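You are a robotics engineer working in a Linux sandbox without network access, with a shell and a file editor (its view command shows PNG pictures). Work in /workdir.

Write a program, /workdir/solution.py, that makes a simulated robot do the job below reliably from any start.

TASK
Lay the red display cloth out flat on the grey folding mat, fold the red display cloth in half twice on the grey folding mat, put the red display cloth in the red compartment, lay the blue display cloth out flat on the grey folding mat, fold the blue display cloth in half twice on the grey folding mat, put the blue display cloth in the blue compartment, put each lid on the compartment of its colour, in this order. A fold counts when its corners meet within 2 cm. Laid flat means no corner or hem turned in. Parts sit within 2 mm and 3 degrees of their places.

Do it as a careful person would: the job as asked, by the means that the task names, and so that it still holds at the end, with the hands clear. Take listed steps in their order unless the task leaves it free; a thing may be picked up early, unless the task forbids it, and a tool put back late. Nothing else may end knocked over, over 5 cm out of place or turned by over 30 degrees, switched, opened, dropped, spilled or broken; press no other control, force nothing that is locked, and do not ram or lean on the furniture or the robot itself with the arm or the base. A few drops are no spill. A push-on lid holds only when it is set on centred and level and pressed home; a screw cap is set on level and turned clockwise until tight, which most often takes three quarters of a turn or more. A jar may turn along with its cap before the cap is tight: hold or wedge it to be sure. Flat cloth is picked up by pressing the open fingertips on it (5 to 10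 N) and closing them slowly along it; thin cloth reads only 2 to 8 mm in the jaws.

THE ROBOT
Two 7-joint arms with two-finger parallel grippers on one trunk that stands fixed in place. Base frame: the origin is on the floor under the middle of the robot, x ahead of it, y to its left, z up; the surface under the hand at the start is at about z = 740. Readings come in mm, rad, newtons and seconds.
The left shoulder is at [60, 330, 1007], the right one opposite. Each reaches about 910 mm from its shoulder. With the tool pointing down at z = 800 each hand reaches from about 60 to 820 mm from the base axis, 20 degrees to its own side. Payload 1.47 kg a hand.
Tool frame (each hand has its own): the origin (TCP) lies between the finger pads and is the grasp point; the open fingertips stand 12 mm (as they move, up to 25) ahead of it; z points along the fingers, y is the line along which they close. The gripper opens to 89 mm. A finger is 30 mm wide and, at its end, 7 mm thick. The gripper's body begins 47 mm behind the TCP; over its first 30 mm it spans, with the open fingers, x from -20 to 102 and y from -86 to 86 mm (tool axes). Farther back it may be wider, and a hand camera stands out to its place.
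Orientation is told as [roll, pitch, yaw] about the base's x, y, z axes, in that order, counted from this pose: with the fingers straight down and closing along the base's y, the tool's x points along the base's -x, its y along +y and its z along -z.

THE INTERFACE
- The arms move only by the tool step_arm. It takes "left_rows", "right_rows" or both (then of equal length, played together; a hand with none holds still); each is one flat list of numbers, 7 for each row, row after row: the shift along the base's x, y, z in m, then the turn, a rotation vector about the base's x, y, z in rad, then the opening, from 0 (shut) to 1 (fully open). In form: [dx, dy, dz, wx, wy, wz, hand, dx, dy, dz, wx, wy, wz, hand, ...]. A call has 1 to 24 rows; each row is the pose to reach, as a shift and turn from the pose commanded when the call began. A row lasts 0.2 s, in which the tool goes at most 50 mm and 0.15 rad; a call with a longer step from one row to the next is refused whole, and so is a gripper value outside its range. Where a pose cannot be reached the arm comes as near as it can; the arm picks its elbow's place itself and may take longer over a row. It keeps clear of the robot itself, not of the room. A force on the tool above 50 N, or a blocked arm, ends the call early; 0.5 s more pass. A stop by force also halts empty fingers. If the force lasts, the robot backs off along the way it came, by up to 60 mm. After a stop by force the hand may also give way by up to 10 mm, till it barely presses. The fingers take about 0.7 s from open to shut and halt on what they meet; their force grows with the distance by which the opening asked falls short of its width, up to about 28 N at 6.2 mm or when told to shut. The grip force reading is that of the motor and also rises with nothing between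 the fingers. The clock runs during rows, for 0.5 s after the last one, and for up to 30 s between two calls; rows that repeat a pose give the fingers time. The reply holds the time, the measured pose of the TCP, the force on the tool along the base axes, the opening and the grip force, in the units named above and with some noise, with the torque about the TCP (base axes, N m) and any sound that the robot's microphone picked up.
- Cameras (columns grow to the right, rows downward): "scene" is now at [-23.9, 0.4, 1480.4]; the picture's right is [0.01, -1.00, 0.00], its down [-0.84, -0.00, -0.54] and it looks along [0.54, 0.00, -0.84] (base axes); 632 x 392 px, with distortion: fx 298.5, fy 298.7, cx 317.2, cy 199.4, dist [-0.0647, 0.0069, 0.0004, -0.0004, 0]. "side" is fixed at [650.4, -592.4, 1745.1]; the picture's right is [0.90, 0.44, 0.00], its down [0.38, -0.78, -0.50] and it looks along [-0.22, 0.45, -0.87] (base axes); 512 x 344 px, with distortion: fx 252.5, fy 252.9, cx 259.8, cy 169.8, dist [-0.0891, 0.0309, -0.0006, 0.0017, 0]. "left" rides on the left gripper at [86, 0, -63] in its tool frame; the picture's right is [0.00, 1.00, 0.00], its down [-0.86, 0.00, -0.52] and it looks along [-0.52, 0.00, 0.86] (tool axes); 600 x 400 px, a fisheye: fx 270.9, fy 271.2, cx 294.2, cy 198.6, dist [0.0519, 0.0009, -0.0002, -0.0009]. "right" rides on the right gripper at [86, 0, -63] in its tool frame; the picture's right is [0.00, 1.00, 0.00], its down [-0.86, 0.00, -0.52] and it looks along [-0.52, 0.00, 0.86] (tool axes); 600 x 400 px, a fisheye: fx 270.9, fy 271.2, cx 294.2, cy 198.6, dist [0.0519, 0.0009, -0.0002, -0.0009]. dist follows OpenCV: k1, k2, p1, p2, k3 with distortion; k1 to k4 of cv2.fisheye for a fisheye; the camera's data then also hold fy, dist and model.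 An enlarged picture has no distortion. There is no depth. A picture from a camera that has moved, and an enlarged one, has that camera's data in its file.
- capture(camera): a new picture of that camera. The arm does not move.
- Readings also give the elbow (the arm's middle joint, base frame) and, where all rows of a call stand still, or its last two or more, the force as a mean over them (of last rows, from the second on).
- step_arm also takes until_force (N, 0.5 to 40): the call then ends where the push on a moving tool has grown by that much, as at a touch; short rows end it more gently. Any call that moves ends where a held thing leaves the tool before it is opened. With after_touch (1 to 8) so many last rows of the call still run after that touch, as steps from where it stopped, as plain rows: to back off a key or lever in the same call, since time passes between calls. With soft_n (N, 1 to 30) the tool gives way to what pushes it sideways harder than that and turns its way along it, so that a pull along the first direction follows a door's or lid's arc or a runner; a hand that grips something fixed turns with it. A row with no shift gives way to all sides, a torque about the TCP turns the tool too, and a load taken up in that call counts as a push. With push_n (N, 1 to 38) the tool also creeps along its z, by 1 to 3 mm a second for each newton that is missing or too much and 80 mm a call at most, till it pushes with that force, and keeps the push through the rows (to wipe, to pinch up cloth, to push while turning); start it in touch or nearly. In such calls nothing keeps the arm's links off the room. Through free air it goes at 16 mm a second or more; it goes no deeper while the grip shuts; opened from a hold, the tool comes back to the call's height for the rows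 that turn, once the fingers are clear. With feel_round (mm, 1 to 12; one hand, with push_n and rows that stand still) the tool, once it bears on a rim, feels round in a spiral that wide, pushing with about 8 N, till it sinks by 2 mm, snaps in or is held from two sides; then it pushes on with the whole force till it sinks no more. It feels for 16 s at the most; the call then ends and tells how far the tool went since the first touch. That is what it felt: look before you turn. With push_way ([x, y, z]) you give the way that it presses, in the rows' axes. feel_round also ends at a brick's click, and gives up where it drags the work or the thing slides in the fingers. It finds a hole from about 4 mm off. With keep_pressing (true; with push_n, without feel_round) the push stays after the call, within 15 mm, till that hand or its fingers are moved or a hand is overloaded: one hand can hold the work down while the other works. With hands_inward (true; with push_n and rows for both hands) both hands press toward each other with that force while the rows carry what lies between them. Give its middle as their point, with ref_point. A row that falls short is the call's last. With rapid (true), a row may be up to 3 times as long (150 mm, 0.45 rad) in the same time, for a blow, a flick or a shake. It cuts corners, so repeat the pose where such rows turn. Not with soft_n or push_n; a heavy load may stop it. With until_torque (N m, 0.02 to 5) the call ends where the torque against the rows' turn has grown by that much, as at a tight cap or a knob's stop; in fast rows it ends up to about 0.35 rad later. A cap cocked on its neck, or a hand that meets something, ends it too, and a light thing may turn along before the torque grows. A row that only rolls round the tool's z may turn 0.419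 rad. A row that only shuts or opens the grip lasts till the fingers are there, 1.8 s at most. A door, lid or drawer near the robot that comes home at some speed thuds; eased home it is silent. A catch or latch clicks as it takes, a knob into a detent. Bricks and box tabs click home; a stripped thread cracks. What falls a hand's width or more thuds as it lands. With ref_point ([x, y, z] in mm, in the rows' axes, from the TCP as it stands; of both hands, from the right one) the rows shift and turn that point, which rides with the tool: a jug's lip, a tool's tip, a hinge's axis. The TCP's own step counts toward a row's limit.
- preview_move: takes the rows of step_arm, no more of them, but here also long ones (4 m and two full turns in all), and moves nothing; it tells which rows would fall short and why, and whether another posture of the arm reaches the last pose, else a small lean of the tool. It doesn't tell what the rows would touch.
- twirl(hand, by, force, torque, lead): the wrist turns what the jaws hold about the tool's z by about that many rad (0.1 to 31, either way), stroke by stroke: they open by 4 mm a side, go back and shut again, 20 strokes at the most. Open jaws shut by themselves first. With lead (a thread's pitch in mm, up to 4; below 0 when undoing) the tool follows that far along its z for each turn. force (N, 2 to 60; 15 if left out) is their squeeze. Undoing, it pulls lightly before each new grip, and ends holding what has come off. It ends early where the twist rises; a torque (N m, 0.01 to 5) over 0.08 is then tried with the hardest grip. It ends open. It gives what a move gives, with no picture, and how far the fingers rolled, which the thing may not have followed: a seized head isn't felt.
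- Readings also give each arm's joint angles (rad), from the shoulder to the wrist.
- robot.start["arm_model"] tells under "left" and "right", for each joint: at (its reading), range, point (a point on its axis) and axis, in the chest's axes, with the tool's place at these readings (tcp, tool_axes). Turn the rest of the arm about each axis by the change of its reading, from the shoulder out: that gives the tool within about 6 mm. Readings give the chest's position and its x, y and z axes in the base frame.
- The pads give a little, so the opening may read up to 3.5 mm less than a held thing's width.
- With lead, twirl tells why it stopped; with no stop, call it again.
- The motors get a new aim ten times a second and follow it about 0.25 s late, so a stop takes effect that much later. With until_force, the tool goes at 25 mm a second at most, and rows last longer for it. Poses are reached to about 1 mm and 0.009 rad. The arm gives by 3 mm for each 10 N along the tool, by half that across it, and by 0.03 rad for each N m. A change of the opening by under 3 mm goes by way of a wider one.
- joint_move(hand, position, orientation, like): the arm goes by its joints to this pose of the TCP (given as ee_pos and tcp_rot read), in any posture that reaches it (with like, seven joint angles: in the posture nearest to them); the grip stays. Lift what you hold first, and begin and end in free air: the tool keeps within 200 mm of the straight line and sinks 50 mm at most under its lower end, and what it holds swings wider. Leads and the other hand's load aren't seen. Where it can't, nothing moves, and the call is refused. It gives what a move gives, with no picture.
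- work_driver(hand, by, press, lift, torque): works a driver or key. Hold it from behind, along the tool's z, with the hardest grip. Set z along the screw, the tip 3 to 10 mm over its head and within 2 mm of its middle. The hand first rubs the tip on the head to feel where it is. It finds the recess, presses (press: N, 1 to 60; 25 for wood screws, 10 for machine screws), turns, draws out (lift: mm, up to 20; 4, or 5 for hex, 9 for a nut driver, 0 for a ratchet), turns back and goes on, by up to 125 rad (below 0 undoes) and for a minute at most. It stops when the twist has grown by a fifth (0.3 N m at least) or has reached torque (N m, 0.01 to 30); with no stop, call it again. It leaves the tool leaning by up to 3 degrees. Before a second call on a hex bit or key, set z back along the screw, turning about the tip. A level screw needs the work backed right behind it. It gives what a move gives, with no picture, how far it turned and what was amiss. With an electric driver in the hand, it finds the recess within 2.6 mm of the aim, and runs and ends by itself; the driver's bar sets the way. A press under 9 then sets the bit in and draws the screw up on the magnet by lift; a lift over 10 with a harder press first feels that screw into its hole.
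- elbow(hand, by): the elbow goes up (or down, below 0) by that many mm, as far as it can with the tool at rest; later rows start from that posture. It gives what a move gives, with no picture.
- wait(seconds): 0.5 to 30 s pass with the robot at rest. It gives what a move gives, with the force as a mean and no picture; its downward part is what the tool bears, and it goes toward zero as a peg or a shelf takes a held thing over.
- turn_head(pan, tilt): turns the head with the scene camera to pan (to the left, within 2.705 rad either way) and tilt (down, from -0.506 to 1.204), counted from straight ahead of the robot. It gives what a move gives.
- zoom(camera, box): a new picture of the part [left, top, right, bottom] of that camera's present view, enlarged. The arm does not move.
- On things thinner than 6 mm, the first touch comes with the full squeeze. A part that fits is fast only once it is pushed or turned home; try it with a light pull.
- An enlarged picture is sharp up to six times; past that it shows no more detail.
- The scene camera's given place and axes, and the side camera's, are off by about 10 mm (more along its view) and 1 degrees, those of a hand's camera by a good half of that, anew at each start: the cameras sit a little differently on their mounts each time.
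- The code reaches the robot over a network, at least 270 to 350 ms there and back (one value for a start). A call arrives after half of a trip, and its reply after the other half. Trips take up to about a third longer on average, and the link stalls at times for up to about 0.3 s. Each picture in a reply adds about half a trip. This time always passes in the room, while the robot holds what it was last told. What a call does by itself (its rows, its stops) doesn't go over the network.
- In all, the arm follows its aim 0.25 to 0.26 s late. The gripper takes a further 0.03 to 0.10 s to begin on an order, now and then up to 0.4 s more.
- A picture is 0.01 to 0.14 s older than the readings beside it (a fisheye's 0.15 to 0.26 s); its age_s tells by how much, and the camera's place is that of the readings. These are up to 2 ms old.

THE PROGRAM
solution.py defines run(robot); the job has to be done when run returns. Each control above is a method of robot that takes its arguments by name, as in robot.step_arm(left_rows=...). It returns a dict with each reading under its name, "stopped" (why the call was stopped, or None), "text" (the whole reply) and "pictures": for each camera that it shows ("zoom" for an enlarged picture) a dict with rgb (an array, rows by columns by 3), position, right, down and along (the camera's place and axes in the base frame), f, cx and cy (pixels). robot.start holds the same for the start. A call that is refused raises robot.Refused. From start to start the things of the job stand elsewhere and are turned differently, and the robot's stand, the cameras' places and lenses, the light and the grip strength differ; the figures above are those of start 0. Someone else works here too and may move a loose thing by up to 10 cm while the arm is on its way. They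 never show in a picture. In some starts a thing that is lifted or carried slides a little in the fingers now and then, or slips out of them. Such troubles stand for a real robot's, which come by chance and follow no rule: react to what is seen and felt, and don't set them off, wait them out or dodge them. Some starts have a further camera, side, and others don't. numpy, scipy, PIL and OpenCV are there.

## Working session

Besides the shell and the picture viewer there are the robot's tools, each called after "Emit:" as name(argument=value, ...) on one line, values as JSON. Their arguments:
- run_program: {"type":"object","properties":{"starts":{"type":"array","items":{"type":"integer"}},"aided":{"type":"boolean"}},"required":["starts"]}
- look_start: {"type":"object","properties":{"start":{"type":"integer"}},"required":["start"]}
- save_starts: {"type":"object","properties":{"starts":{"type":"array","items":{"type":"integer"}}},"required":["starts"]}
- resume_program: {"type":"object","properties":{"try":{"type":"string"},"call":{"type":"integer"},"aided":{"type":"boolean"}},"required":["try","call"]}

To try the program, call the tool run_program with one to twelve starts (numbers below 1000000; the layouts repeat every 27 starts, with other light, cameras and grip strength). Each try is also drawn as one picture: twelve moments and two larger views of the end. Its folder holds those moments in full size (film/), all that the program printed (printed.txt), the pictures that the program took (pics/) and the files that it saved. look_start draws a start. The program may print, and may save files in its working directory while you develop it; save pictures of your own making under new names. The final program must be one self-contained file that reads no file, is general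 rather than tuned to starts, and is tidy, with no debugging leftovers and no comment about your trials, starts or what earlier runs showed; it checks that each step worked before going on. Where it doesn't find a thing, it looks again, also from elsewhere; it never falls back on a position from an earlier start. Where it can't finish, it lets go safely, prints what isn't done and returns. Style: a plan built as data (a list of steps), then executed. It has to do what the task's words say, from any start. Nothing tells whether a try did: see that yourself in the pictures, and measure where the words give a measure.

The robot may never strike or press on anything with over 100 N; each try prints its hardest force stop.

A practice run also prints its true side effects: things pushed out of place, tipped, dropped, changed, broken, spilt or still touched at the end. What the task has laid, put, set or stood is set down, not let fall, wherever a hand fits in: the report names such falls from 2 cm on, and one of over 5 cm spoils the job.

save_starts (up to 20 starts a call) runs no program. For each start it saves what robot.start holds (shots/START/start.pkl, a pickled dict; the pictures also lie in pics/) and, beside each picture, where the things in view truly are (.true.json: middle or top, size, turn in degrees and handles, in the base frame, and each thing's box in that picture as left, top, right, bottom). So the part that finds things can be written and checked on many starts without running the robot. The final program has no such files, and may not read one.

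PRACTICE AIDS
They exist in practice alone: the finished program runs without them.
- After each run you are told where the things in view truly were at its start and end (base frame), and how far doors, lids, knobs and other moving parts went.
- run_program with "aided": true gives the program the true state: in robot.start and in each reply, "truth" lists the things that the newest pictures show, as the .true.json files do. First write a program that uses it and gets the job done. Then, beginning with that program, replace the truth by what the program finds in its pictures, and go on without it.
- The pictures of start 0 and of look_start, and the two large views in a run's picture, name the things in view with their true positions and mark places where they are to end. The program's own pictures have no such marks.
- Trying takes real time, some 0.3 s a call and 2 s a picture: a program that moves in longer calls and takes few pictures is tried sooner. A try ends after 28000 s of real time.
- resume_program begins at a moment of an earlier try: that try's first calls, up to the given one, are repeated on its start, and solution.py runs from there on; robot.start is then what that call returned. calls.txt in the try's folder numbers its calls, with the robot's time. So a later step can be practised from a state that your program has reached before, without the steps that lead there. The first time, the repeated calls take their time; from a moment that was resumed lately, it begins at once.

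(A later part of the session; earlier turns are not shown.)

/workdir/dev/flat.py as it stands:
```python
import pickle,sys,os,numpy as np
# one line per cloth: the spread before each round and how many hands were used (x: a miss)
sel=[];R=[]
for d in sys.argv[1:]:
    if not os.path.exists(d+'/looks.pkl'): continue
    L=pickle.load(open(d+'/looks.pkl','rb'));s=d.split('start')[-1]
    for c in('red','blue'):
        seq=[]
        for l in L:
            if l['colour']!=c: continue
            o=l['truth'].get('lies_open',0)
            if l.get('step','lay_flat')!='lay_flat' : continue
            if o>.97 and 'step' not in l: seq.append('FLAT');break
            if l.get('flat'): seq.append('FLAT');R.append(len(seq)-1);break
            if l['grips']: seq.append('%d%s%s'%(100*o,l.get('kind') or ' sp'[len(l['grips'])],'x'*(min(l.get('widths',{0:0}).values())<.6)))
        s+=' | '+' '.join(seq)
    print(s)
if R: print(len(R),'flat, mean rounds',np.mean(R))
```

Emit:
run_program(starts=[1,2,3,6,8,12,13,14,16,17,18,22], aided=true)

```text
start 1: the program ran to its end; ended at 772 s after 282 calls; force stops 0; side effects: none; picture: runs/035_start1/film.png
truly, at the start (base frame, mm): red display cloth middle [380.0, 241.0, 761.0], its own corners [[408.0, 240.0, 741.0], [431.0, 178.0, 755.0], [381.0, 147.0, 741.0], [429.0, 313.0, 741.0]], 20% lying open; grey folding mat top [490.0, -64.0, 742.0], turned -90.0 degrees; red compartment top [387.0, -347.0, 746.0], turned -90.0 degrees; blue display cloth middle [625.0, 241.0, 758.0], its own corners [[593.0, 259.0, 743.0], [595.0, 328.0, 754.0], [597.0, 331.0, 743.0], [695.0, 175.0, 742.0]], 27% lying open; blue compartment top [563.0, -347.0, 746.0], turned -90.0 degrees; red box lid middle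 [632.0, -575.0, 756.0], turned 83.0 degrees; blue box lid middle [403.0, -572.0, 756.0], turned -116.0 degrees; cloth box middle [475.0, -347.0, 762.0], turned -90.0 degrees
truly, at the end (base frame, mm): red display cloth middle [391.0, -328.0, 751.0], its own corners [[451.0, -270.0, 748.0], [451.0, -270.0, 764.0], [443.0, -270.0, 774.0], [436.0, -266.0, 765.0]], 26% lying open; grey folding mat top [490.0, -64.0, 742.0], turned -90.0 degrees; red compartment top [387.0, -347.0, 746.0], turned -90.0 degrees; blue display cloth middle [563.0, -341.0, 753.0], its own corners [[623.0, -286.0, 763.0], [612.0, -281.0, 765.0], [617.0, -278.0, 753.0], [617.0, -273.0, 754.0]], 25% lying open; blue compartment top [563.0, -347.0, 746.0], turned -90.0 degrees; red box lid middle [632.0, -575.0, 756.0], turned 83.0 degrees; blue box lid middle [403.0, -572.0, 756.0], turned -116.0 degrees; cloth box middle [475.0, -347.0, 762.0], turned -90.0 degrees

start 2: the program ran to its end; ended at 1020 s after 367 calls; force stops 0; side effects: none; picture: runs/035_start2/film.png
truly, at the start (base frame, mm): red display cloth middle [585.0, 423.0, 760.0], its own corners [[606.0, 408.0, 741.0], [622.0, 351.0, 760.0], [584.0, 317.0, 741.0], [546.0, 505.0, 741.0]], 21% lying open; grey folding mat top [640.0, 86.0, 742.0], turned -90.0 degrees; red compartment top [537.0, -197.0, 746.0], turned -90.0 degrees; blue display cloth middle [784.0, 397.0, 758.0], its own corners [[757.0, 434.0, 742.0], [774.0, 485.0, 758.0], [900.0, 467.0, 741.0], [766.0, 307.0, 742.0]], 31% lying open; blue compartment top [713.0, -197.0, 746.0], turned -90.0 degrees; red box lid middle [824.0, -422.0, 756.0], turned -76.0 degrees; blue box lid middle [568.0, -455.0, 756.0], turned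 -102.0 degrees; cloth box middle [625.0, -197.0, 762.0], turned -90.0 degrees
truly, at the end (base frame, mm): red display cloth middle [533.0, -202.0, 752.0], its own corners [[597.0, -134.0, 747.0], [592.0, -134.0, 749.0], [591.0, -145.0, 757.0], [578.0, -154.0, 759.0]], 27% lying open; grey folding mat top [640.0, 86.0, 742.0], turned -90.0 degrees; red compartment top [537.0, -197.0, 746.0], turned -90.0 degrees; blue display cloth middle [714.0, -193.0, 751.0], its own corners [[769.0, -135.0, 758.0], [759.0, -124.0, 754.0], [768.0, -127.0, 757.0], [769.0, -127.0, 750.0]], 26% lying open; blue compartment top [713.0, -197.0, 746.0], turned -90.0 degrees; red box lid middle [824.0, -422.0, 756.0], turned -76.0 degrees; blue box lid middle [568.0, -455.0, 756.0], turned -102.0 degrees; cloth box middle [625.0, -197.0, 762.0], turned -90.0 degrees

start 3: the program ran to its end; ended at 719 s after 258 calls; force stops 0; side effects: none; picture: runs/035_start3/film.png
truly, at the start (base frame, mm): red display cloth middle [576.0, 318.0, 758.0], its own corners [[615.0, 292.0, 742.0], [563.0, 242.0, 741.0], [526.0, 226.0, 741.0], [557.0, 434.0, 742.0]], 32% lying open; grey folding mat top [640.0, 36.0, 742.0], turned -90.0 degrees; red compartment top [537.0, -247.0, 746.0], turned -90.0 degrees; blue display cloth middle [762.0, 299.0, 765.0], its own corners [[738.0, 319.0, 741.0], [751.0, 379.0, 761.0], [799.0, 397.0, 741.0], [715.0, 245.0, 796.0]], 17% lying open; blue compartment top [713.0, -247.0, 746.0], turned -90.0 degrees; red box lid middle [779.0, -524.0, 756.0], turned -88.0 degrees; blue box lid middle [535.0, -494.0, 756.0], turned -101.0 degrees; cloth box middle [625.0, -247.0, 762.0], turned -90.0 degrees
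truly, at the end (base frame, mm): red display cloth middle [538.0, -245.0, 751.0], its own corners [[592.0, -185.0, 747.0], [592.0, -182.0, 754.0], [571.0, -180.0, 748.0], [593.0, -186.0, 748.0]], 25% lying open; grey folding mat top [640.0, 36.0, 742.0], turned -90.0 degrees; red compartment top [537.0, -247.0, 746.0], turned -90.0 degrees; blue display cloth middle [722.0, -230.0, 751.0], its own corners [[780.0, -165.0, 747.0], [783.0, -181.0, 755.0], [774.0, -169.0, 752.0], [781.0, -166.0, 748.0]], 25% lying open; blue compartment top [713.0, -247.0, 746.0], turned -90.0 degrees; red box lid middle [779.0, -524.0, 756.0], turned -88.0 degrees; blue box lid middle [535.0, -494.0, 756.0], turned -101.0 degrees; cloth box middle [625.0, -247.0, 762.0], turned -90.0 degrees

start 6: the program ran to its end; ended at 735 s after 277 calls; force stops 0; side effects: none; picture: runs/035_start6/film.png
truly, at the start (base frame, mm): red display cloth middle [502.0, 316.0, 763.0], its own corners [[526.0, 314.0, 742.0], [557.0, 274.0, 752.0], [484.0, 218.0, 741.0], [514.0, 385.0, 811.0]], 17% lying open; grey folding mat top [590.0, 36.0, 742.0], turned -90.0 degrees; red compartment top [487.0, -247.0, 746.0], turned -90.0 degrees; blue display cloth middle [655.0, 340.0, 757.0], its own corners [[626.0, 366.0, 741.0], [628.0, 425.0, 755.0], [673.0, 426.0, 749.0], [633.0, 243.0, 755.0]], 26% lying open; blue compartment top [663.0, -247.0, 746.0], turned -90.0 degrees; red box lid middle [741.0, -482.0, 756.0], turned 63.0 degrees; blue box lid middle [488.0, -485.0, 756.0], turned -117.0 degrees; cloth box middle [575.0, -247.0, 762.0], turned -90.0 degrees
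truly, at the end (base frame, mm): red display cloth middle [503.0, -219.0, 757.0], its own corners [[546.0, -176.0, 754.0], [550.0, -195.0, 748.0], [548.0, -193.0, 747.0], [556.0, -190.0, 756.0]], 16% lying open; grey folding mat top [590.0, 36.0, 742.0], turned -90.0 degrees; red compartment top [487.0, -247.0, 746.0], turned -90.0 degrees; blue display cloth middle [662.0, -236.0, 750.0], its own corners [[714.0, -168.0, 753.0], [709.0, -168.0, 763.0], [727.0, -184.0, 752.0], [715.0, -170.0, 747.0]], 27% lying open; blue compartment top [663.0, -247.0, 746.0], turned -90.0 degrees; red box lid middle [741.0, -482.0, 756.0], turned 63.0 degrees; blue box lid middle [488.0, -485.0, 756.0], turned -117.0 degrees; cloth box middle [575.0, -247.0, 762.0], turned -90.0 degrees

start 8: the program ran to its end; ended at 572 s after 231 calls; force stops 0; side effects: none; picture: runs/035_start8/film.png
truly, at the start (base frame, mm): red display cloth middle [420.0, 334.0, 761.0], its own corners [[449.0, 319.0, 741.0], [434.0, 247.0, 756.0], [401.0, 236.0, 741.0], [439.0, 408.0, 762.0]], 19% lying open; grey folding mat top [540.0, -14.0, 742.0], turned -90.0 degrees; red compartment top [437.0, -297.0, 746.0], turned -90.0 degrees; blue display cloth middle [668.0, 295.0, 758.0], its own corners [[646.0, 317.0, 741.0], [655.0, 373.0, 747.0], [772.0, 362.0, 741.0], [613.0, 233.0, 745.0]], 24% lying open; blue compartment top [613.0, -297.0, 746.0], turned -90.0 degrees; red box lid middle [806.0, -534.0, 756.0], turned -162.0 degrees; blue box lid middle [564.0, -531.0, 756.0], turned 160.0 degrees; cloth box middle [525.0, -297.0, 762.0], turned -90.0 degrees
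truly, at the end (base frame, mm): red display cloth middle [432.0, -292.0, 752.0], its own corners [[492.0, -234.0, 747.0], [481.0, -228.0, 747.0], [503.0, -249.0, 756.0], [483.0, -223.0, 752.0]], 26% lying open; grey folding mat top [540.0, -14.0, 742.0], turned -90.0 degrees; red compartment top [437.0, -297.0, 746.0], turned -90.0 degrees; blue display cloth middle [617.0, -293.0, 751.0], its own corners [[678.0, -243.0, 755.0], [679.0, -257.0, 758.0], [679.0, -221.0, 753.0], [674.0, -224.0, 759.0]], 28% lying open; blue compartment top [613.0, -297.0, 746.0], turned -90.0 degrees; red box lid middle [806.0, -534.0, 756.0], turned -162.0 degrees; blue box lid middle [564.0, -531.0, 756.0], turned 160.0 degrees; cloth box middle [525.0, -297.0, 762.0], turned -90.0 degrees

start 12: the program ran to its end; ended at 697 s after 260 calls; force stops 0; side effects: none; picture: runs/035_start12/film.png
truly, at the start (base frame, mm): red display cloth middle [513.0, 293.0, 756.0], its own corners [[529.0, 293.0, 742.0], [522.0, 239.0, 741.0], [473.0, 188.0, 741.0], [581.0, 354.0, 760.0]], 28% lying open; grey folding mat top [540.0, -14.0, 742.0], turned -90.0 degrees; red compartment top [437.0, -297.0, 746.0], turned -90.0 degrees; blue display cloth middle [613.0, 294.0, 760.0], its own corners [[590.0, 311.0, 741.0], [587.0, 373.0, 762.0], [635.0, 382.0, 741.0], [531.0, 275.0, 768.0]], 23% lying open; blue compartment top [613.0, -297.0, 746.0], turned -90.0 degrees; red box lid middle [723.0, -538.0, 756.0], turned -145.0 degrees; blue box lid middle [469.0, -505.0, 756.0], turned -87.0 degrees; cloth box middle [525.0, -297.0, 762.0], turned -90.0 degrees
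truly, at the end (base frame, mm): red display cloth middle [440.0, -296.0, 751.0], its own corners [[498.0, -243.0, 748.0], [497.0, -232.0, 754.0], [504.0, -239.0, 753.0], [497.0, -242.0, 747.0]], 25% lying open; grey folding mat top [540.0, -14.0, 742.0], turned -90.0 degrees; red compartment top [437.0, -297.0, 746.0], turned -90.0 degrees; blue display cloth middle [613.0, -285.0, 750.0], its own corners [[670.0, -222.0, 747.0], [666.0, -217.0, 747.0], [661.0, -216.0, 764.0], [673.0, -231.0, 759.0]], 27% lying open; blue compartment top [613.0, -297.0, 746.0], turned -90.0 degrees; red box lid middle [723.0, -538.0, 756.0], turned -145.0 degrees; blue box lid middle [469.0, -505.0, 756.0], turned -87.0 degrees; cloth box middle [525.0, -297.0, 762.0], turned -90.0 degrees

start 13: the program ran to its end; ended at 843 s after 312 calls; force stops 0; side effects: none; picture: runs/035_start13/film.png
truly, at the start (base frame, mm): red display cloth middle [338.0, 441.0, 758.0], its own corners [[365.0, 408.0, 742.0], [362.0, 349.0, 763.0], [270.0, 352.0, 741.0], [387.0, 505.0, 770.0]], 25% lying open; grey folding mat top [440.0, 86.0, 742.0], turned -90.0 degrees; red compartment top [337.0, -197.0, 746.0], turned -90.0 degrees; blue display cloth middle [533.0, 361.0, 759.0], its own corners [[490.0, 376.0, 741.0], [501.0, 442.0, 751.0], [634.0, 409.0, 741.0], [497.0, 300.0, 772.0]], 25% lying open; blue compartment top [513.0, -197.0, 746.0], turned -90.0 degrees; red box lid middle [587.0, -450.0, 756.0], turned -159.0 degrees; blue box lid middle [343.0, -453.0, 756.0], turned -101.0 degrees; cloth box middle [425.0, -197.0, 762.0], turned -90.0 degrees
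truly, at the end (base frame, mm): red display cloth middle [334.0, -192.0, 753.0], its own corners [[399.0, -134.0, 753.0], [388.0, -127.0, 748.0], [401.0, -136.0, 751.0], [392.0, -139.0, 747.0]], 24% lying open; grey folding mat top [440.0, 86.0, 742.0], turned -90.0 degrees; red compartment top [337.0, -197.0, 746.0], turned -90.0 degrees; blue display cloth middle [515.0, -185.0, 751.0], its own corners [[573.0, -123.0, 752.0], [563.0, -116.0, 752.0], [578.0, -135.0, 752.0], [570.0, -116.0, 747.0]], 26% lying open; blue compartment top [513.0, -197.0, 746.0], turned -90.0 degrees; red box lid middle [587.0, -450.0, 756.0], turned -159.0 degrees; blue box lid middle [343.0, -453.0, 756.0], turned -101.0 degrees; cloth box middle [425.0, -197.0, 762.0], turned -90.0 degrees

start 14: the program ran to its end; ended at 941 s after 300 calls; force stops 0; side effects: display cloth blue is still touched; picture: runs/035_start14/film.png
truly, at the start (base frame, mm): red display cloth middle [364.0, 158.0, 758.0], its own corners [[410.0, 174.0, 743.0], [441.0, 124.0, 753.0], [321.0, 41.0, 744.0], [348.0, 232.0, 761.0]], 27% lying open; grey folding mat top [440.0, -114.0, 742.0], turned -90.0 degrees; red compartment top [337.0, -397.0, 746.0], turned -90.0 degrees; blue display cloth middle [606.0, 197.0, 759.0], its own corners [[587.0, 214.0, 742.0], [613.0, 260.0, 742.0], [709.0, 243.0, 743.0], [636.0, 126.0, 741.0]], 22% lying open; blue compartment top [513.0, -397.0, 746.0], turned -90.0 degrees; red box lid middle [589.0, -642.0, 756.0], turned -169.0 degrees; blue box lid middle [351.0, -633.0, 756.0], turned -167.0 degrees; cloth box middle [425.0, -397.0, 762.0], turned -90.0 degrees
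truly, at the end (base frame, mm): red display cloth middle [339.0, -393.0, 751.0], its own corners [[404.0, -317.0, 750.0], [400.0, -354.0, 763.0], [382.0, -330.0, 755.0], [407.0, -335.0, 758.0]], 28% lying open; grey folding mat top [440.0, -114.0, 742.0], turned -90.0 degrees; red compartment top [337.0, -397.0, 746.0], turned -90.0 degrees; blue display cloth middle [442.0, -107.0, 749.0], its own corners [[347.0, 7.0, 761.0], [356.0, -226.0, 774.0], [590.0, -214.0, 747.0], [504.0, 4.0, 751.0]], 76% lying open; blue compartment top [513.0, -397.0, 746.0], turned -90.0 degrees; red box lid middle [589.0, -642.0, 756.0], turned -169.0 degrees; blue box lid middle [351.0, -633.0, 756.0], turned -167.0 degrees; cloth box middle [425.0, -397.0, 762.0], turned -90.0 degrees

start 16: the program ran to its end; ended at 649 s after 239 calls; force stops 0; side effects: none; picture: runs/035_start16/film.png
truly, at the start (base frame, mm): red display cloth middle [462.0, 241.0, 759.0], its own corners [[509.0, 236.0, 741.0], [540.0, 183.0, 757.0], [453.0, 124.0, 741.0], [427.0, 334.0, 741.0]], 28% lying open; grey folding mat top [590.0, -64.0, 742.0], turned -90.0 degrees; red compartment top [487.0, -347.0, 746.0], turned -90.0 degrees; blue display cloth middle [649.0, 244.0, 758.0], its own corners [[614.0, 265.0, 742.0], [635.0, 327.0, 758.0], [721.0, 331.0, 745.0], [661.0, 171.0, 741.0]], 26% lying open; blue compartment top [663.0, -347.0, 746.0], turned -90.0 degrees; red box lid middle [779.0, -602.0, 756.0], turned 19.0 degrees; blue box lid middle [484.0, -591.0, 756.0], turned -32.0 degrees
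truly, at the end (base frame, mm): red display cloth middle [492.0, -332.0, 751.0], its own corners [[543.0, -266.0, 748.0], [546.0, -274.0, 761.0], [541.0, -266.0, 750.0], [547.0, -271.0, 748.0]], 25% lying open; grey folding mat top [590.0, -64.0, 742.0], turned -90.0 degrees; red compartment top [487.0, -347.0, 746.0], turned -90.0 degrees; blue display cloth middle [667.0, -339.0, 751.0], its own corners [[730.0, -279.0, 747.0], [723.0, -278.0, 747.0], [739.0, -298.0, 760.0], [732.0, -279.0, 757.0]], 26% lying open; blue compartment top [663.0, -347.0, 746.0], turned -90.0 degrees; red box lid middle [779.0, -602.0, 756.0], turned 19.0 degrees; blue box lid middle [484.0, -591.0, 756.0], turned -32.0 degrees; cloth box middle [575.0, -347.0, 762.0], turned -90.0 degrees

start 17: the program ran to its end; ended at 919 s after 303 calls; force stops 0; side effects: display cloth red is still touched; picture: runs/035_start17/film.png
truly, at the start (base frame, mm): red display cloth middle [357.0, 250.0, 757.0], its own corners [[415.0, 264.0, 743.0], [439.0, 208.0, 741.0], [390.0, 131.0, 761.0], [260.0, 303.0, 741.0]], 37% lying open; grey folding mat top [490.0, -14.0, 742.0], turned -90.0 degrees; red compartment top [387.0, -297.0, 746.0], turned -90.0 degrees; blue display cloth middle [639.0, 256.0, 759.0], its own corners [[607.0, 273.0, 741.0], [618.0, 333.0, 754.0], [672.0, 357.0, 763.0], [559.0, 261.0, 741.0]], 25% lying open; blue compartment top [563.0, -297.0, 746.0], turned -90.0 degrees; red box lid middle [736.0, -549.0, 756.0], turned 4.0 degrees; blue box lid middle [399.0, -511.0, 756.0], turned 92.0 degrees
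truly, at the end (base frame, mm): red display cloth middle [420.0, 260.0, 978.0], its own corners [[408.0, 342.0, 959.0], [378.0, 214.0, 830.0], [535.0, 281.0, 934.0], [437.0, 248.0, 1121.0]], 15% lying open; grey folding mat top [490.0, -14.0, 742.0], turned -90.0 degrees; red compartment top [387.0, -297.0, 746.0], turned -90.0 degrees; blue display cloth middle [639.0, 256.0, 759.0], its own corners [[607.0, 273.0, 741.0], [618.0, 333.0, 754.0], [672.0, 357.0, 763.0], [559.0, 261.0, 741.0]], 25% lying open; blue compartment top [563.0, -297.0, 746.0], turned -90.0 degrees; red box lid middle [736.0, -549.0, 756.0], turned 4.0 degrees; blue box lid middle [399.0, -511.0, 756.0], turned 92.0 degrees; cloth box middle [475.0, -297.0, 762.0], turned -90.0 degrees

start 18: the program ran to its end; ended at 1036 s after 390 calls; force stops 0; side effects: display cloth blue is still touched; picture: runs/035_start18/film.png
truly, at the start (base frame, mm): red display cloth middle [462.0, 351.0, 759.0], its own corners [[506.0, 355.0, 741.0], [528.0, 284.0, 757.0], [473.0, 246.0, 745.0], [397.0, 425.0, 741.0]], 26% lying open; grey folding mat top [540.0, 86.0, 742.0], turned -90.0 degrees; red compartment top [437.0, -197.0, 746.0], turned -90.0 degrees; blue display cloth middle [688.0, 412.0, 762.0], its own corners [[668.0, 452.0, 743.0], [703.0, 501.0, 751.0], [792.0, 429.0, 746.0], [609.0, 372.0, 741.0]], 24% lying open; blue compartment top [613.0, -197.0, 746.0], turned -90.0 degrees; red box lid middle [737.0, -422.0, 756.0], turned 176.0 degrees; blue box lid middle [501.0, -450.0, 756.0], turned 88.0 degrees; cloth box middle [525.0, -197.0, 762.0], turned -90.0 degrees
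truly, at the end (base frame, mm): red display cloth middle [438.0, -183.0, 751.0], its own corners [[512.0, -144.0, 762.0], [499.0, -119.0, 747.0], [502.0, -128.0, 748.0], [504.0, -131.0, 755.0]], 27% lying open; grey folding mat top [540.0, 86.0, 742.0], turned -90.0 degrees; red compartment top [437.0, -197.0, 746.0], turned -90.0 degrees; blue display cloth middle [539.0, 86.0, 746.0], its own corners [[580.0, -35.0, 753.0], [594.0, 205.0, 763.0], [604.0, 209.0, 748.0], [587.0, -27.0, 743.0]], 46% lying open; blue compartment top [613.0, -197.0, 746.0], turned -90.0 degrees; red box lid middle [737.0, -422.0, 756.0], turned 176.0 degrees; blue box lid middle [501.0, -450.0, 756.0], turned 88.0 degrees; cloth box middle [525.0, -197.0, 762.0], turned -90.0 degrees

start 22: the program ran to its end; ended at 875 s after 319 calls; force stops 0; side effects: none; picture: runs/035_start22/film.png
truly, at the start (base frame, mm): red display cloth middle [437.0, 264.0, 757.0], its own corners [[451.0, 260.0, 742.0], [477.0, 213.0, 748.0], [414.0, 140.0, 745.0], [514.0, 341.0, 741.0]], 28% lying open; grey folding mat top [490.0, -14.0, 742.0], turned -90.0 degrees; red compartment top [387.0, -297.0, 746.0], turned -90.0 degrees; blue display cloth middle [594.0, 302.0, 762.0], its own corners [[572.0, 318.0, 742.0], [572.0, 380.0, 757.0], [615.0, 408.0, 742.0], [553.0, 237.0, 768.0]], 19% lying open; blue compartment top [563.0, -297.0, 746.0], turned -90.0 degrees; red box lid middle [694.0, -547.0, 756.0], turned 107.0 degrees; blue box lid middle [452.0, -535.0, 756.0], turned -114.0 degrees; cloth box middle [475.0, -297.0, 762.0], turned -90.0 degrees
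truly, at the end (base frame, mm): red display cloth middle [386.0, -292.0, 752.0], its own corners [[437.0, -220.0, 756.0], [450.0, -237.0, 754.0], [444.0, -227.0, 752.0], [446.0, -239.0, 749.0]], 26% lying open; grey folding mat top [490.0, -14.0, 742.0], turned -90.0 degrees; red compartment top [387.0, -297.0, 746.0], turned -90.0 degrees; blue display cloth middle [565.0, -287.0, 751.0], its own corners [[620.0, -223.0, 750.0], [622.0, -222.0, 747.0], [635.0, -243.0, 764.0], [620.0, -228.0, 766.0]], 27% lying open; blue compartment top [563.0, -297.0, 746.0], turned -90.0 degrees; red box lid middle [694.0, -547.0, 756.0], turned 107.0 degrees; blue box lid middle [452.0, -535.0, 756.0], turned -114.0 degrees; cloth box middle [475.0, -297.0, 762.0], turned -90.0 degrees
```

```bash
cd /workdir; python3 dev/flat.py runs/035*; python3 dev/snaps.py runs/035*; grep -E '^(Trying|Could not|\w*Error|\S*Watchdog)' runs/035*/log.txt | sed -E 's/runs.035_start//; s/.log.txt//' | cut -c1-120 | uniq -c
```

```text
1 | 20s 38s 26s 38d 45t 98S FLAT | 27s 36s 44d 39t 81h 71h FLAT
12 | 28s 46d 50h 91S 98S FLAT | 24s 38d 47t 46h FLAT
13 | 25s 42d 32s 47s 47s 49d 66h 34s 50d 52t 79h FLAT | 25s 36d 55h 89S FLAT
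14 | 27s 41d 48t 69hx 70h FLAT | 22s 53s 44d 62h FLAT
16 | 28s 52h 75h FLAT | 26s 41s 43d 53h FLAT
17 | 37s 40d 41t 25s 38s 46d 65hx 63h FLAT | 
18 | 26s 50d 49t 73h 95S FLAT | 24s 37d 52tx 56h FLAT
2 | 21s 51d 37t 79hx 87h FLAT | 31s 38s 32d 56hx 60hx 63hx 66h 66s 23s 57d 61h 65h 82h 84h 62h FLAT
22 | 28s 41d 51t 70h 95S FLAT | 19s 42d 44t 97Sx 95S 97S 97S FLAT
3 | 32s 48d 54h 54h FLAT | 17s 71d 41t 73h 85h 96S FLAT
6 | 17s 44d 49tx 46hx 47s 41d 56h FLAT | 26s 54d 72h 97S FLAT
8 | 19s 49d 55h FLAT | 24s 39dx 46h 63hx 64hx 69h FLAT
23 flat, mean rounds 5.695652173913044
1b H8,17 a40 fo 24/11 sw 24/18 sm 23/19 44H dr 16/10 w3.4 in 18/15 en 17/14 top779
13b H17,6 a40 fo 20/20 sw 16/16 sm 15/15 44H dr 19/19 w3.8 in 28/27 en 24/24 top768
14r H13,12 a40 fo 25/21 sw 23/21 sm 23/20 44H dr 25/24 w4.2 in 39/36 en 39/37 top766
16b H9,17 a40 fo 23/20 sw 27/23 sm 27/24 30H dr 28/25 w3.2 in 29/26 en 29/26 top765
17r H13,18 a40 fo 33/23 sw 28/18 sm 22/11 30H dr 22/12 w3.8 44H
18b H6,8 a40 fo 18/15 sw 66/66 sm 67/67
2r H8,15 a40 fo 39/30 sw 37/29 sm 36/27 44H dr 35/31 w6.5 in 31/28 en 30/28 top774
22b H7,9 a40 fo 24/9 sw 19/8 sm 19/8 30L dr 23/18 w3.3 in 30/24 en 30/25 top768
8r H5,9 a40 fo 29/27 sw 27/24 sm 22/21 44L dr 20/20 w3.4 in 32/32 en 33/33 top771
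1r H5,23 a48n fo 20/15 sw 26/23 sm 52/13 30H dr 18/13 w9.3 in 31/18 en 51/20 top799
12b H2,9 a48n fo 20/17 sw 20/17 sm 19/17 30H dr 19/19 w9.1 in 25/20 en 20/19 top770
13r H13,8 a48n fo 18/8 sw 13/9 sm 11/9 30H dr 13/13 w3.6 in 16/16 en 15/15 top776
16r H8,9 a48n fo 17/12 sw 17/13 sm 15/14 44L dr 14/13 w3.7 in 16/11 en 16/9 top769
18b H5,13 a48n fo 35/22 sw 23/19 sm 54/25
22r H11,8 a48n fo 28/28 sw 27/27 sm 27/27 44H dr 29/29 w4.8 in 23/21 en 22/21 top768
3b H5,15 a48n fo 23/21 sw 30/28 sm 26/24 44L dr 26/25 w4.1 in 30/28 en 34/9 top789
6b H8,4 a48n fo 16/9 sw 16/10 sm 15/9 30L dr 24/22 w9.7 in 26/24 en 26/24 top766
12r H5,9 a56 fo 13/10 sw 14/11 sm 13/11 44L dr 13/10 w6.2 in 13/9 en 13/11 top767
14b H15,15 a56 fo 15/13 sw 16/13 sm 22/9
18r H8,13 a56 fo 39/27 sw 28/17 sm 21/16 44H dr 17/14 w8.0 in 32/28 en 32/28 top768
18b H17,4 a56
2b H11,11 a56 fo 20/14 sw 16/8 sm 11/9 30L dr 13/13 w3.3 in 18/16 en 15/15 top766
3r H4,14 a56 fo 21/18 sw 28/26 sm 56/21 30L dr 21/21 w6.4 in 24/20 en 23/23 top767
6r H2,3 a56 fo 17/15 sw 16/15 sm 51/16 44H dr 18/17 w6.3 in 20/19 en 20/19 top788
8b H9,14 a56 30H dr 81/77 w3.0 in 36/35 en 36/36 top772
      1 1:Trying again: the cloth is not in the fingers.
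      1 1:Trying again: the hands would meet.
      1 14:Trying again: the cloth is not in the fingers.
      1 14:Could not fold the blue cloth in half again: the corners of the blue cloth do not meet.
      1 14:<run_path>.Watchdog
      1 16:Trying again: the cloth is not in the fingers.
      1 17:Trying again: a move ended early: stopped in row 12 (left hand): the held thing left the tool; the commanded pose is 
      2 17:Trying again: the cloth is not in the fingers.
      1 17:Could not put the red cloth in the red compartment: the box has moved.
      1 17:Could not put the red cloth in the red compartment: the red cloth is no longer folded.
      1 17:<run_path>.Watchdog
      1 18:Trying again: the cloth is not in the fingers.
      2 18:Could not fold the blue cloth in half again: the corners of the blue cloth do not meet.
      1 18:Trying again: the cloth is not in the fingers.
      1 18:<run_path>.Watchdog
      4 2:Trying again: the cloth is not in the fingers.
      1 2:Trying again: the hands would meet.
      1 2:Trying again: a move ended early: stopped in row 16 (left hand): the held thing left the tool; the commanded pose is n
      1 2:Trying again: the hands would meet.
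      1 2:Could not lay the blue cloth out flat on the mat: the blue cloth does not come flat.
      1 22:Trying again: the cloth is not in the fingers.
      1 3:Trying again: the hands would meet.
      2 6:Trying again: the cloth is not in the fingers.
      3 8:Trying again: the cloth is not in the fingers.
      1 8:Trying again: a move ended early: stopped in row 4 (left hand): the held thing left the tool; the commanded pose is no
```

```bash
cd /workdir; ls; ls dev; wc -l dev/*.py; cat build.sh
```

```text
__pycache__
build.sh
dev
dump.py
mont.py
pics
runs
shots
solution.py
start0
aim.py
cloth.py
cloth_026.py
ed.py
exp1.py
exp2.py
exp3.py
exp4.py
exp5.py
exp6.py
exp7.py
exp8.py
exp9.py
flat.py
folds.py
head.py
job.py
job_008.py
job_014.py
job_023.py
job_026.py
job_029.py
layers.py
lib0.py
lib7.py
lib8.py
looks.py
m.py
mkres.py
mock.py
motion.py
motion_old.py
names.py
peeks.sh
plan.py
res.py
sheet.py
show.sh
snaps.py
spy.py
stat1.py
sum.sh
t1.py
t2.py
t3.py
t4.py
t5.py
t6.py
vision.py
why.py
    10 dev/aim.py
   153 dev/cloth.py
   153 dev/cloth_026.py
     8 dev/ed.py
    70 dev/exp1.py
    45 dev/exp2.py
    11 dev/exp3.py
    23 dev/exp4.py
    13 dev/exp5.py
     8 dev/exp6.py
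     7 dev/exp7.py
    15 dev/exp8.py
    21 dev/exp9.py
    18 dev/flat.py
    21 dev/folds.py
    71 dev/head.py
   560 dev/job.py
   424 dev/job_008.py
   503 dev/job_014.py
   521 dev/job_023.py
   543 dev/job_026.py
   534 dev/job_029.py
    21 dev/layers.py
    79 dev/lib0.py
    28 dev/lib7.py
    28 dev/lib8.py
    24 dev/looks.py
    12 dev/m.py
    23 dev/mkres.py
    39 dev/mock.py
   234 dev/motion.py
   156 dev/motion_old.py
    11 dev/names.py
    35 dev/plan.py
     9 dev/res.py
    14 dev/sheet.py
    17 dev/snaps.py
   116 dev/spy.py
    12 dev/stat1.py
    14 dev/t1.py
    13 dev/t2.py
    19 dev/t3.py
    10 dev/t4.py
     6 dev/t5.py
    13 dev/t6.py
   340 dev/vision.py
    17 dev/why.py
  5022 total
#!/bin/bash
cd /workdir; cat dev/head.py dev/motion.py dev/vision.py dev/cloth.py dev/job.py dev/plan.py "$@" > solution.py; python3 -m py_compile solution.py && python3 dev/names.py
```

```bash
cd /workdir; cat dev/head.py dev/motion.py
```

```text
"""Flattens, folds and boxes two display cloths, then puts the lids on their compartments.

Lengths are in mm and angles in rad, in the robot's base frame.
"""
from collections import Counter, namedtuple
from contextlib import suppress
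from copy import copy
from itertools import combinations, permutations, product

import cv2
import numpy as np
from scipy.ndimage import gaussian_filter1d, minimum_filter1d
from scipy.optimize import least_squares
from scipy.spatial.distance import cdist
from scipy.spatial.transform import Rotation

# The things of the job
COLOURS = ("red", "blue")
TABLE_Z = 740.0
MAT_SIZE, MAT_Z = (400.0, 330.0), TABLE_Z + 2
BOX_SIZE, BOX_FLOOR, BOX_TOP = (352.0, 176.0), TABLE_Z + 6, TABLE_Z + 44
COMPARTMENT_SIDE, COMPARTMENT_AT = 164.0, {"red": (-88.0, 0.0), "blue": (88.0, 0.0)}
INLAY_SIDE, LID_THICKNESS, PLUG_DEPTH = 149.0, 12.0, 6.0
CLOTH_SIDE = 250.0
CLEAR_Z = TABLE_Z + 95

# The robot
HANDS = ("left", "right")
SIDE = {"left": 1.0, "right": -1.0}
OTHER = {"left": "right", "right": "left", "red": "blue", "blue": "red"}
FULL_OPENING, FINGER_AHEAD, FINGER_WIDTH, FINGER_THICKNESS = 89.0, 26.0, 30.0, 7.0
CAMERA_AT = np.array([86.0, 0.0, -63.0])
CAMERA_AXES = np.array([[0.0, 1.0, 0.0], [-0.857, 0.0, -0.516], [-0.516, 0.0, 0.857]])
WRIST_BEHIND, WRIST_ASIDE, WRIST_REACH, WRIST_ROLL = 247.0, 76.0, 634.0, 2.55
NEAREST_REACH, WOUND_UP = 265.0, 0.7
HAND_BALLS = np.array([[0, 0, 5, 32], [0, 35, -55, 32], [0, -35, -55, 32], [0, 0, -110, 54], [0, 0, -165, 54],
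                       [0, 0, -215, 54], [0, 0, -265, 62], [86, 0, -63, 26], [66, 0, -105, 24], [-62, 0, -150, 28]])
ROW_TIME, ROW_TURN, ROWS_PER_CALL = 0.2, 0.14, 24


class Setback(Exception):
    """A step did not work out."""


class Unfolded(Setback):
    """The cloth has lost its shape and has to be laid out anew."""


def unit(v):
    v = np.asarray(v, float)
    return v / max(np.linalg.norm(v), 1e-9)


def distance(a, b):
    return float(np.linalg.norm(np.subtract(a, b)))


def heading(v):
    return float(np.arctan2(v[1], v[0]))


def towards(angle):
    return np.array([np.cos(angle), np.sin(angle)])


def across(v):
    return np.array([-v[1], v[0]])


def wrap(angle, period=2 * np.pi):
    return (angle + period / 2) % period - period / 2


# ---------------------------------------------------------------- moving

class Pose:
    """A hand's pose, told by its fingertips: xy is their middle and z their lowest point.

    facing is the bearing of the camera's side of the hand, counted on without wrapping; the fingers close across it.
    lean is the way the fingers point off the vertical, and its length is the angle.
    """

    def __init__(self, xy, z, facing, lean=(0.0, 0.0), opening=0.0):
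        self.xy, self.z, self.facing = np.array(xy, float), float(z), float(facing)
        self.lean, self.opening = np.array(lean, float), float(opening)

    @staticmethod
    def of_tool(tcp, turn, near_facing, opening):
        fingers = turn.apply([0, 0, 1])
        lean = unit(fingers[:2]) * np.arccos(np.clip(-fingers[2], -1, 1))
        facing = heading((Rotation.from_rotvec([-lean[1], lean[0], 0]) * turn).apply([1, 0, 0]))
        return Pose((0, 0), 0, near_facing + wrap(facing - near_facing), lean, opening).with_point_at(np.zeros(3), tcp)

    def but(self, **changes):
        return Pose(**{**vars(self), **changes})

    def shifted(self, xy=(0.0, 0.0), z=0.0):
        return self.but(xy=self.xy + xy, z=self.z + z)

    def blend(self, other, t):
        return Pose(**{name: value + t * (getattr(other, name) - value) for name, value in vars(self).items()})

    def with_point_at(self, tool_point, place):
        shift = place - self.tcp - self.rotation.apply(tool_point)
        return self.shifted(shift[:2], shift[2])

    @property
    def rotation(self):
        return Rotation.from_rotvec([self.lean[1], -self.lean[0], 0]) * Rotation.from_euler("xz", [np.pi, self.facing])

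    @property
    def tcp(self):
        axes = self.rotation.as_matrix()
        dip = np.abs(axes[2, :2]) @ [FINGER_WIDTH / 2, min(self.opening, 45) / 2 + FINGER_THICKNESS]
        drawn_back = (self.opening - 18) ** 2 / 390
        return np.array([*self.xy, self.z + dip]) - (FINGER_AHEAD - drawn_back) * axes[:, 2]


def each(poses, change):
    return {hand: change(pose) for hand, pose in poses.items()}


class Arms:
    """Moves the two hands through waypoints, each a dict of poses by hand, and keeps them apart."""

    def __init__(self, robot):
        self.robot = robot
        self.reading = robot.start
        chest = np.array(robot.start["chest position"])
        self.shoulder = {hand: chest + robot.start["arm_model"][hand]["point"][0] for hand in HANDS}
        self.height_error = dict.fromkeys(HANDS, 0.0)
        self.pose = {}
        for hand in HANDS:
            roll = SIDE[hand] * self.reading[hand + "_joint angles"][6]
            self.pose[hand] = self.measured(hand, self.bearing(hand, self.reading[hand + "_ee_pos"][:2]) + roll)

    def bearing(self, hand, xy):
        return heading(xy - self.shoulder[hand][:2])

    def range_to(self, hand, xy):
        return distance(xy, self.shoulder[hand][:2])

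    def width(self, hand):
        return self.reading[hand + "_grip_width"]

    def force(self, hand):
        return np.array(self.reading[hand + "_ft_force"])

    def tool_frame(self, hand):
        turn = Rotation.from_euler("xyz", self.reading[hand + "_tcp_rot"]) * Rotation.from_euler("y", np.pi)
        return np.array(self.reading[hand + "_ee_pos"], float), turn

    def measured(self, hand, near_facing=None, opening=None):
        near_facing = self.pose[hand].facing if near_facing is None else near_facing
        pose = Pose.of_tool(*self.tool_frame(hand), near_facing, self.width(hand) if opening is None else opening)
        return pose.shifted(z=-self.height_error[hand])

    def take_bearings(self, hands):
        """Counts further moves from where the hands really are, which takes out the arms' sag."""
        for hand in hands:
            self.pose[hand] = self.measured(hand, opening=self.pose[hand].opening)

    def overreach(self, hand, pose):
        fingers = pose.rotation.apply([0, 0, 1])
        arm = pose.tcp - WRIST_BEHIND * fingers - self.shoulder[hand]
        along = arm @ fingers
        return np.hypot(along, np.linalg.norm(arm - along * fingers) - WRIST_ASIDE) - WRIST_REACH

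    def reachable(self, hand, pose):
        """The pose, leaning outward as much as the arm needs to get there."""
        outward = towards(self.bearing(hand, pose.xy))
        for _ in range(12):
            missing = self.overreach(hand, pose)
            if missing <= 1:
                return pose
            pose = pose.but(lean=pose.lean + min(missing / 270, 0.2) * outward)
        raise Setback(f"the {hand} hand cannot reach {np.round(pose.tcp)}")

    def rock(self, hand, poses):
        """The least lean about the fingers' closing line, which keeps both tips down, that puts the poses within reach."""
        way = towards(poses[0].facing) * np.sign(np.cos(poses[0].facing - self.bearing(hand, poses[0].xy)))
        for angle in np.arange(0, 0.31, 0.02):
            if all(self.overreach(hand, pose.but(lean=pose.lean + angle * way)) < -3 for pose in poses):
                return angle * way
        return None

    def can_face(self, hand, pose):
        return abs(pose.facing - self.bearing(hand, pose.xy)) <= WRIST_ROLL

    def clearance(self, poses):
        """The gap between the two hands with their cameras, wrists and forearms."""
        middles = []
        for hand in HANDS:
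            balls = poses[hand].tcp + poses[hand].rotation.apply(HAND_BALLS[:, :3])
            wrist = poses[hand].tcp + poses[hand].rotation.apply([0, 0, -WRIST_BEHIND])
            home = unit((self.shoulder[hand] - wrist) * [1, 1, 0])
            middles.append(np.vstack([balls, wrist + np.outer([76, 150], home)]))
        radii = np.r_[HAND_BALLS[:, 3], 60, 60]
        return (cdist(*middles) - radii - radii[:, None]).min()

    def rows(self, waypoints, speed=240.0, least_rows=1):
        rows = [self.pose]
        for waypoint in waypoints:
            waypoint, fewest = waypoint if isinstance(waypoint, tuple) else (waypoint, least_rows)
            last = rows[-1]
            goal = {hand: self.reachable(hand, pose) for hand, pose in waypoint.items()}
            count = max(fewest, *(distance(pose.tcp, last[hand].tcp) / (speed * ROW_TIME) for hand, pose in goal.items()),
                        *(np.hypot(pose.facing - last[hand].facing, distance(pose.lean, last[hand].lean)) / ROW_TURN
                          for hand, pose in goal.items()))
            for count in int(np.ceil(count)) + np.array([0, 1, 2, 4, 8, 16]):
                leg = [{**last, **{hand: self.reachable(hand, last[hand].blend(pose, (k + 1) / count))
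                                   for hand, pose in goal.items()}} for k in range(count)]
                if all((b[hand].rotation * a[hand].rotation.inv()).magnitude() < 0.149 and distance(a[hand].tcp, b[hand].tcp) < 49.9
                       for a, b in zip([last] + leg, leg) for hand in goal):
                    break
            rows += leg
        return rows[1:]

    def keeps_apart(self, rows):
        return min(map(self.clearance, rows), default=0) >= min(0, self.clearance(self.pose) - 2)

    def play(self, rows, **options):
        """Sends rows to the robot. Returns why they ended early, or None."""
        hands = [hand for hand in HANDS if any(row[hand] is not self.pose[hand] for row in rows)]
        for first in range(0, len(rows), ROWS_PER_CALL):
            part = rows[first:first + ROWS_PER_CALL]
            numbers = {hand + "_rows": [number for row in part for number in self.numbers(hand, row[hand])] for hand in hands}
            self.reading = self.robot.step_arm(**numbers, **options)
            trouble = self.reading["stopped"] or ("out of reach" if "out of reach" in self.reading["text"] else None)
            self.pose = dict(part[-1])
            if trouble or "push_n" in options:
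                for hand in hands:
                    self.pose[hand] = self.measured(hand, part[len(part) // 2][hand].facing, part[-1][hand].opening)
            if trouble:
                return trouble
        return None

    def numbers(self, hand, pose):
        start = self.pose[hand]
        turn = (pose.rotation * start.rotation.inv()).as_rotvec()
        return [float(number) for number in (*(pose.tcp - start.tcp) / 1000, *turn, np.clip(pose.opening / FULL_OPENING, 0, 1))]

    def attempt(self, *waypoints, speed=240.0, least_rows=1, **options):
        """A move that may be stopped. Returns why it was, or None."""
        rows = self.rows(waypoints, speed, least_rows)
        if not self.keeps_apart(rows):
            raise Setback("the hands would meet")
        return self.play(rows, **options)

    def move(self, *waypoints, **options):
        trouble = self.attempt(*waypoints, **options)
        if trouble:
            raise Setback(f"a move ended early: {trouble}")

    def unwind(self, hand):
        """Brings the elbow back over the arm's line if the joints have wound up. The hand ends where it is."""
        joints, pose = self.reading[hand + "_joint angles"], self.pose[hand]
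        if abs(joints[2]) > WOUND_UP or abs(joints[4]) > 2 * WOUND_UP or joints[5] < 0:
            bearing = self.bearing(hand, pose.xy - WRIST_BEHIND * pose.lean)
            like = np.array([-SIDE[hand] * bearing, 0, 0, joints[3], 0, 1.2, SIDE[hand] * (pose.facing - bearing)])
            angles = (pose.rotation * Rotation.from_euler("y", -np.pi)).as_euler("xyz")
            with suppress(self.robot.Refused):
                self.reading = self.robot.joint_move(hand=hand, position=pose.tcp.tolist(), orientation=angles.tolist(), like=like.tolist())
                if self.reading["stopped"]:
                    self.take_bearings([hand])

    def travel(self, goals):
        """Takes hands to their goals above everything on the table, and round each other if need be."""
        for hand in goals:
            if self.pose[hand].opening > 0 and self.pose[hand].z > CLEAR_Z + 80 > goals[hand].z:
                self.unwind(hand)
        risen = {hand: self.pose[hand].but(z=max(self.pose[hand].z, CLEAR_Z)) for hand in goals}
        above = each(goals, lambda pose: pose.but(z=max(pose.z, CLEAR_Z)))
        for apart in (0, 50, 100, 160):
            detour = [{hand: pose.shifted((0, SIDE[hand] * apart)) for hand, pose in poses.items()} for poses in (risen, above)]
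            making_way = {hand: pose if self.pose[hand].z >= CLEAR_Z else self.pose[hand] for hand, pose in detour[0].items()}
            rows = self.rows([making_way, {hand: pose.but(z=risen[hand].z) for hand, pose in making_way.items()}, *detour, above, goals],
                             least_rows=0)
            if self.keeps_apart(rows):
                trouble = self.play(rows)
                if trouble:
                    raise Setback(f"a move ended early: {trouble}")
                return
        raise Setback("the hands would meet")

    def aside(self, hand, xy):
        """A pose that leaves the room over xy to the other hand. What the hand holds stays level in it."""
        pose = self.pose[hand]
        outward = max(SIDE[hand] * xy[1] + 400, SIDE[hand] * pose.xy[1])
        place = np.array([np.clip(xy[0], 400, 480), SIDE[hand] * np.clip(outward, 200, 680)])
        if pose.opening == 0:
            return pose.but(xy=place, z=TABLE_Z + 200)
        bearing = self.bearing(hand, place)
        return Pose(place, TABLE_Z + 200, np.clip(pose.facing, bearing - 2, bearing + 2), opening=FULL_OPENING)

    def vantage(self, hand, xy, height, facing, offset=(0.0, 0.0)):
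        """A pose with the camera aimed at xy from as nearly above xy + offset as the arm allows, clear of the fingers."""
        outward = towards(self.bearing(hand, xy))
        for short in sorted(range(-240, 500, 20), key=abs):
            slant = short * outward - offset
            lean = 0.28 * towards(facing) + unit(slant) * np.arctan2(np.linalg.norm(slant), height)
            pose = Pose(xy, 0, facing, lean, FULL_OPENING).with_point_at(CAMERA_AT, lifted(xy - slant, TABLE_Z + height))
            if self.overreach(hand, pose) <= -10 and self.range_to(hand, pose.xy - WRIST_BEHIND * lean) >= NEAREST_REACH:
                return pose
        raise Setback(f"the {hand} hand cannot look at {np.round(xy)}")
```

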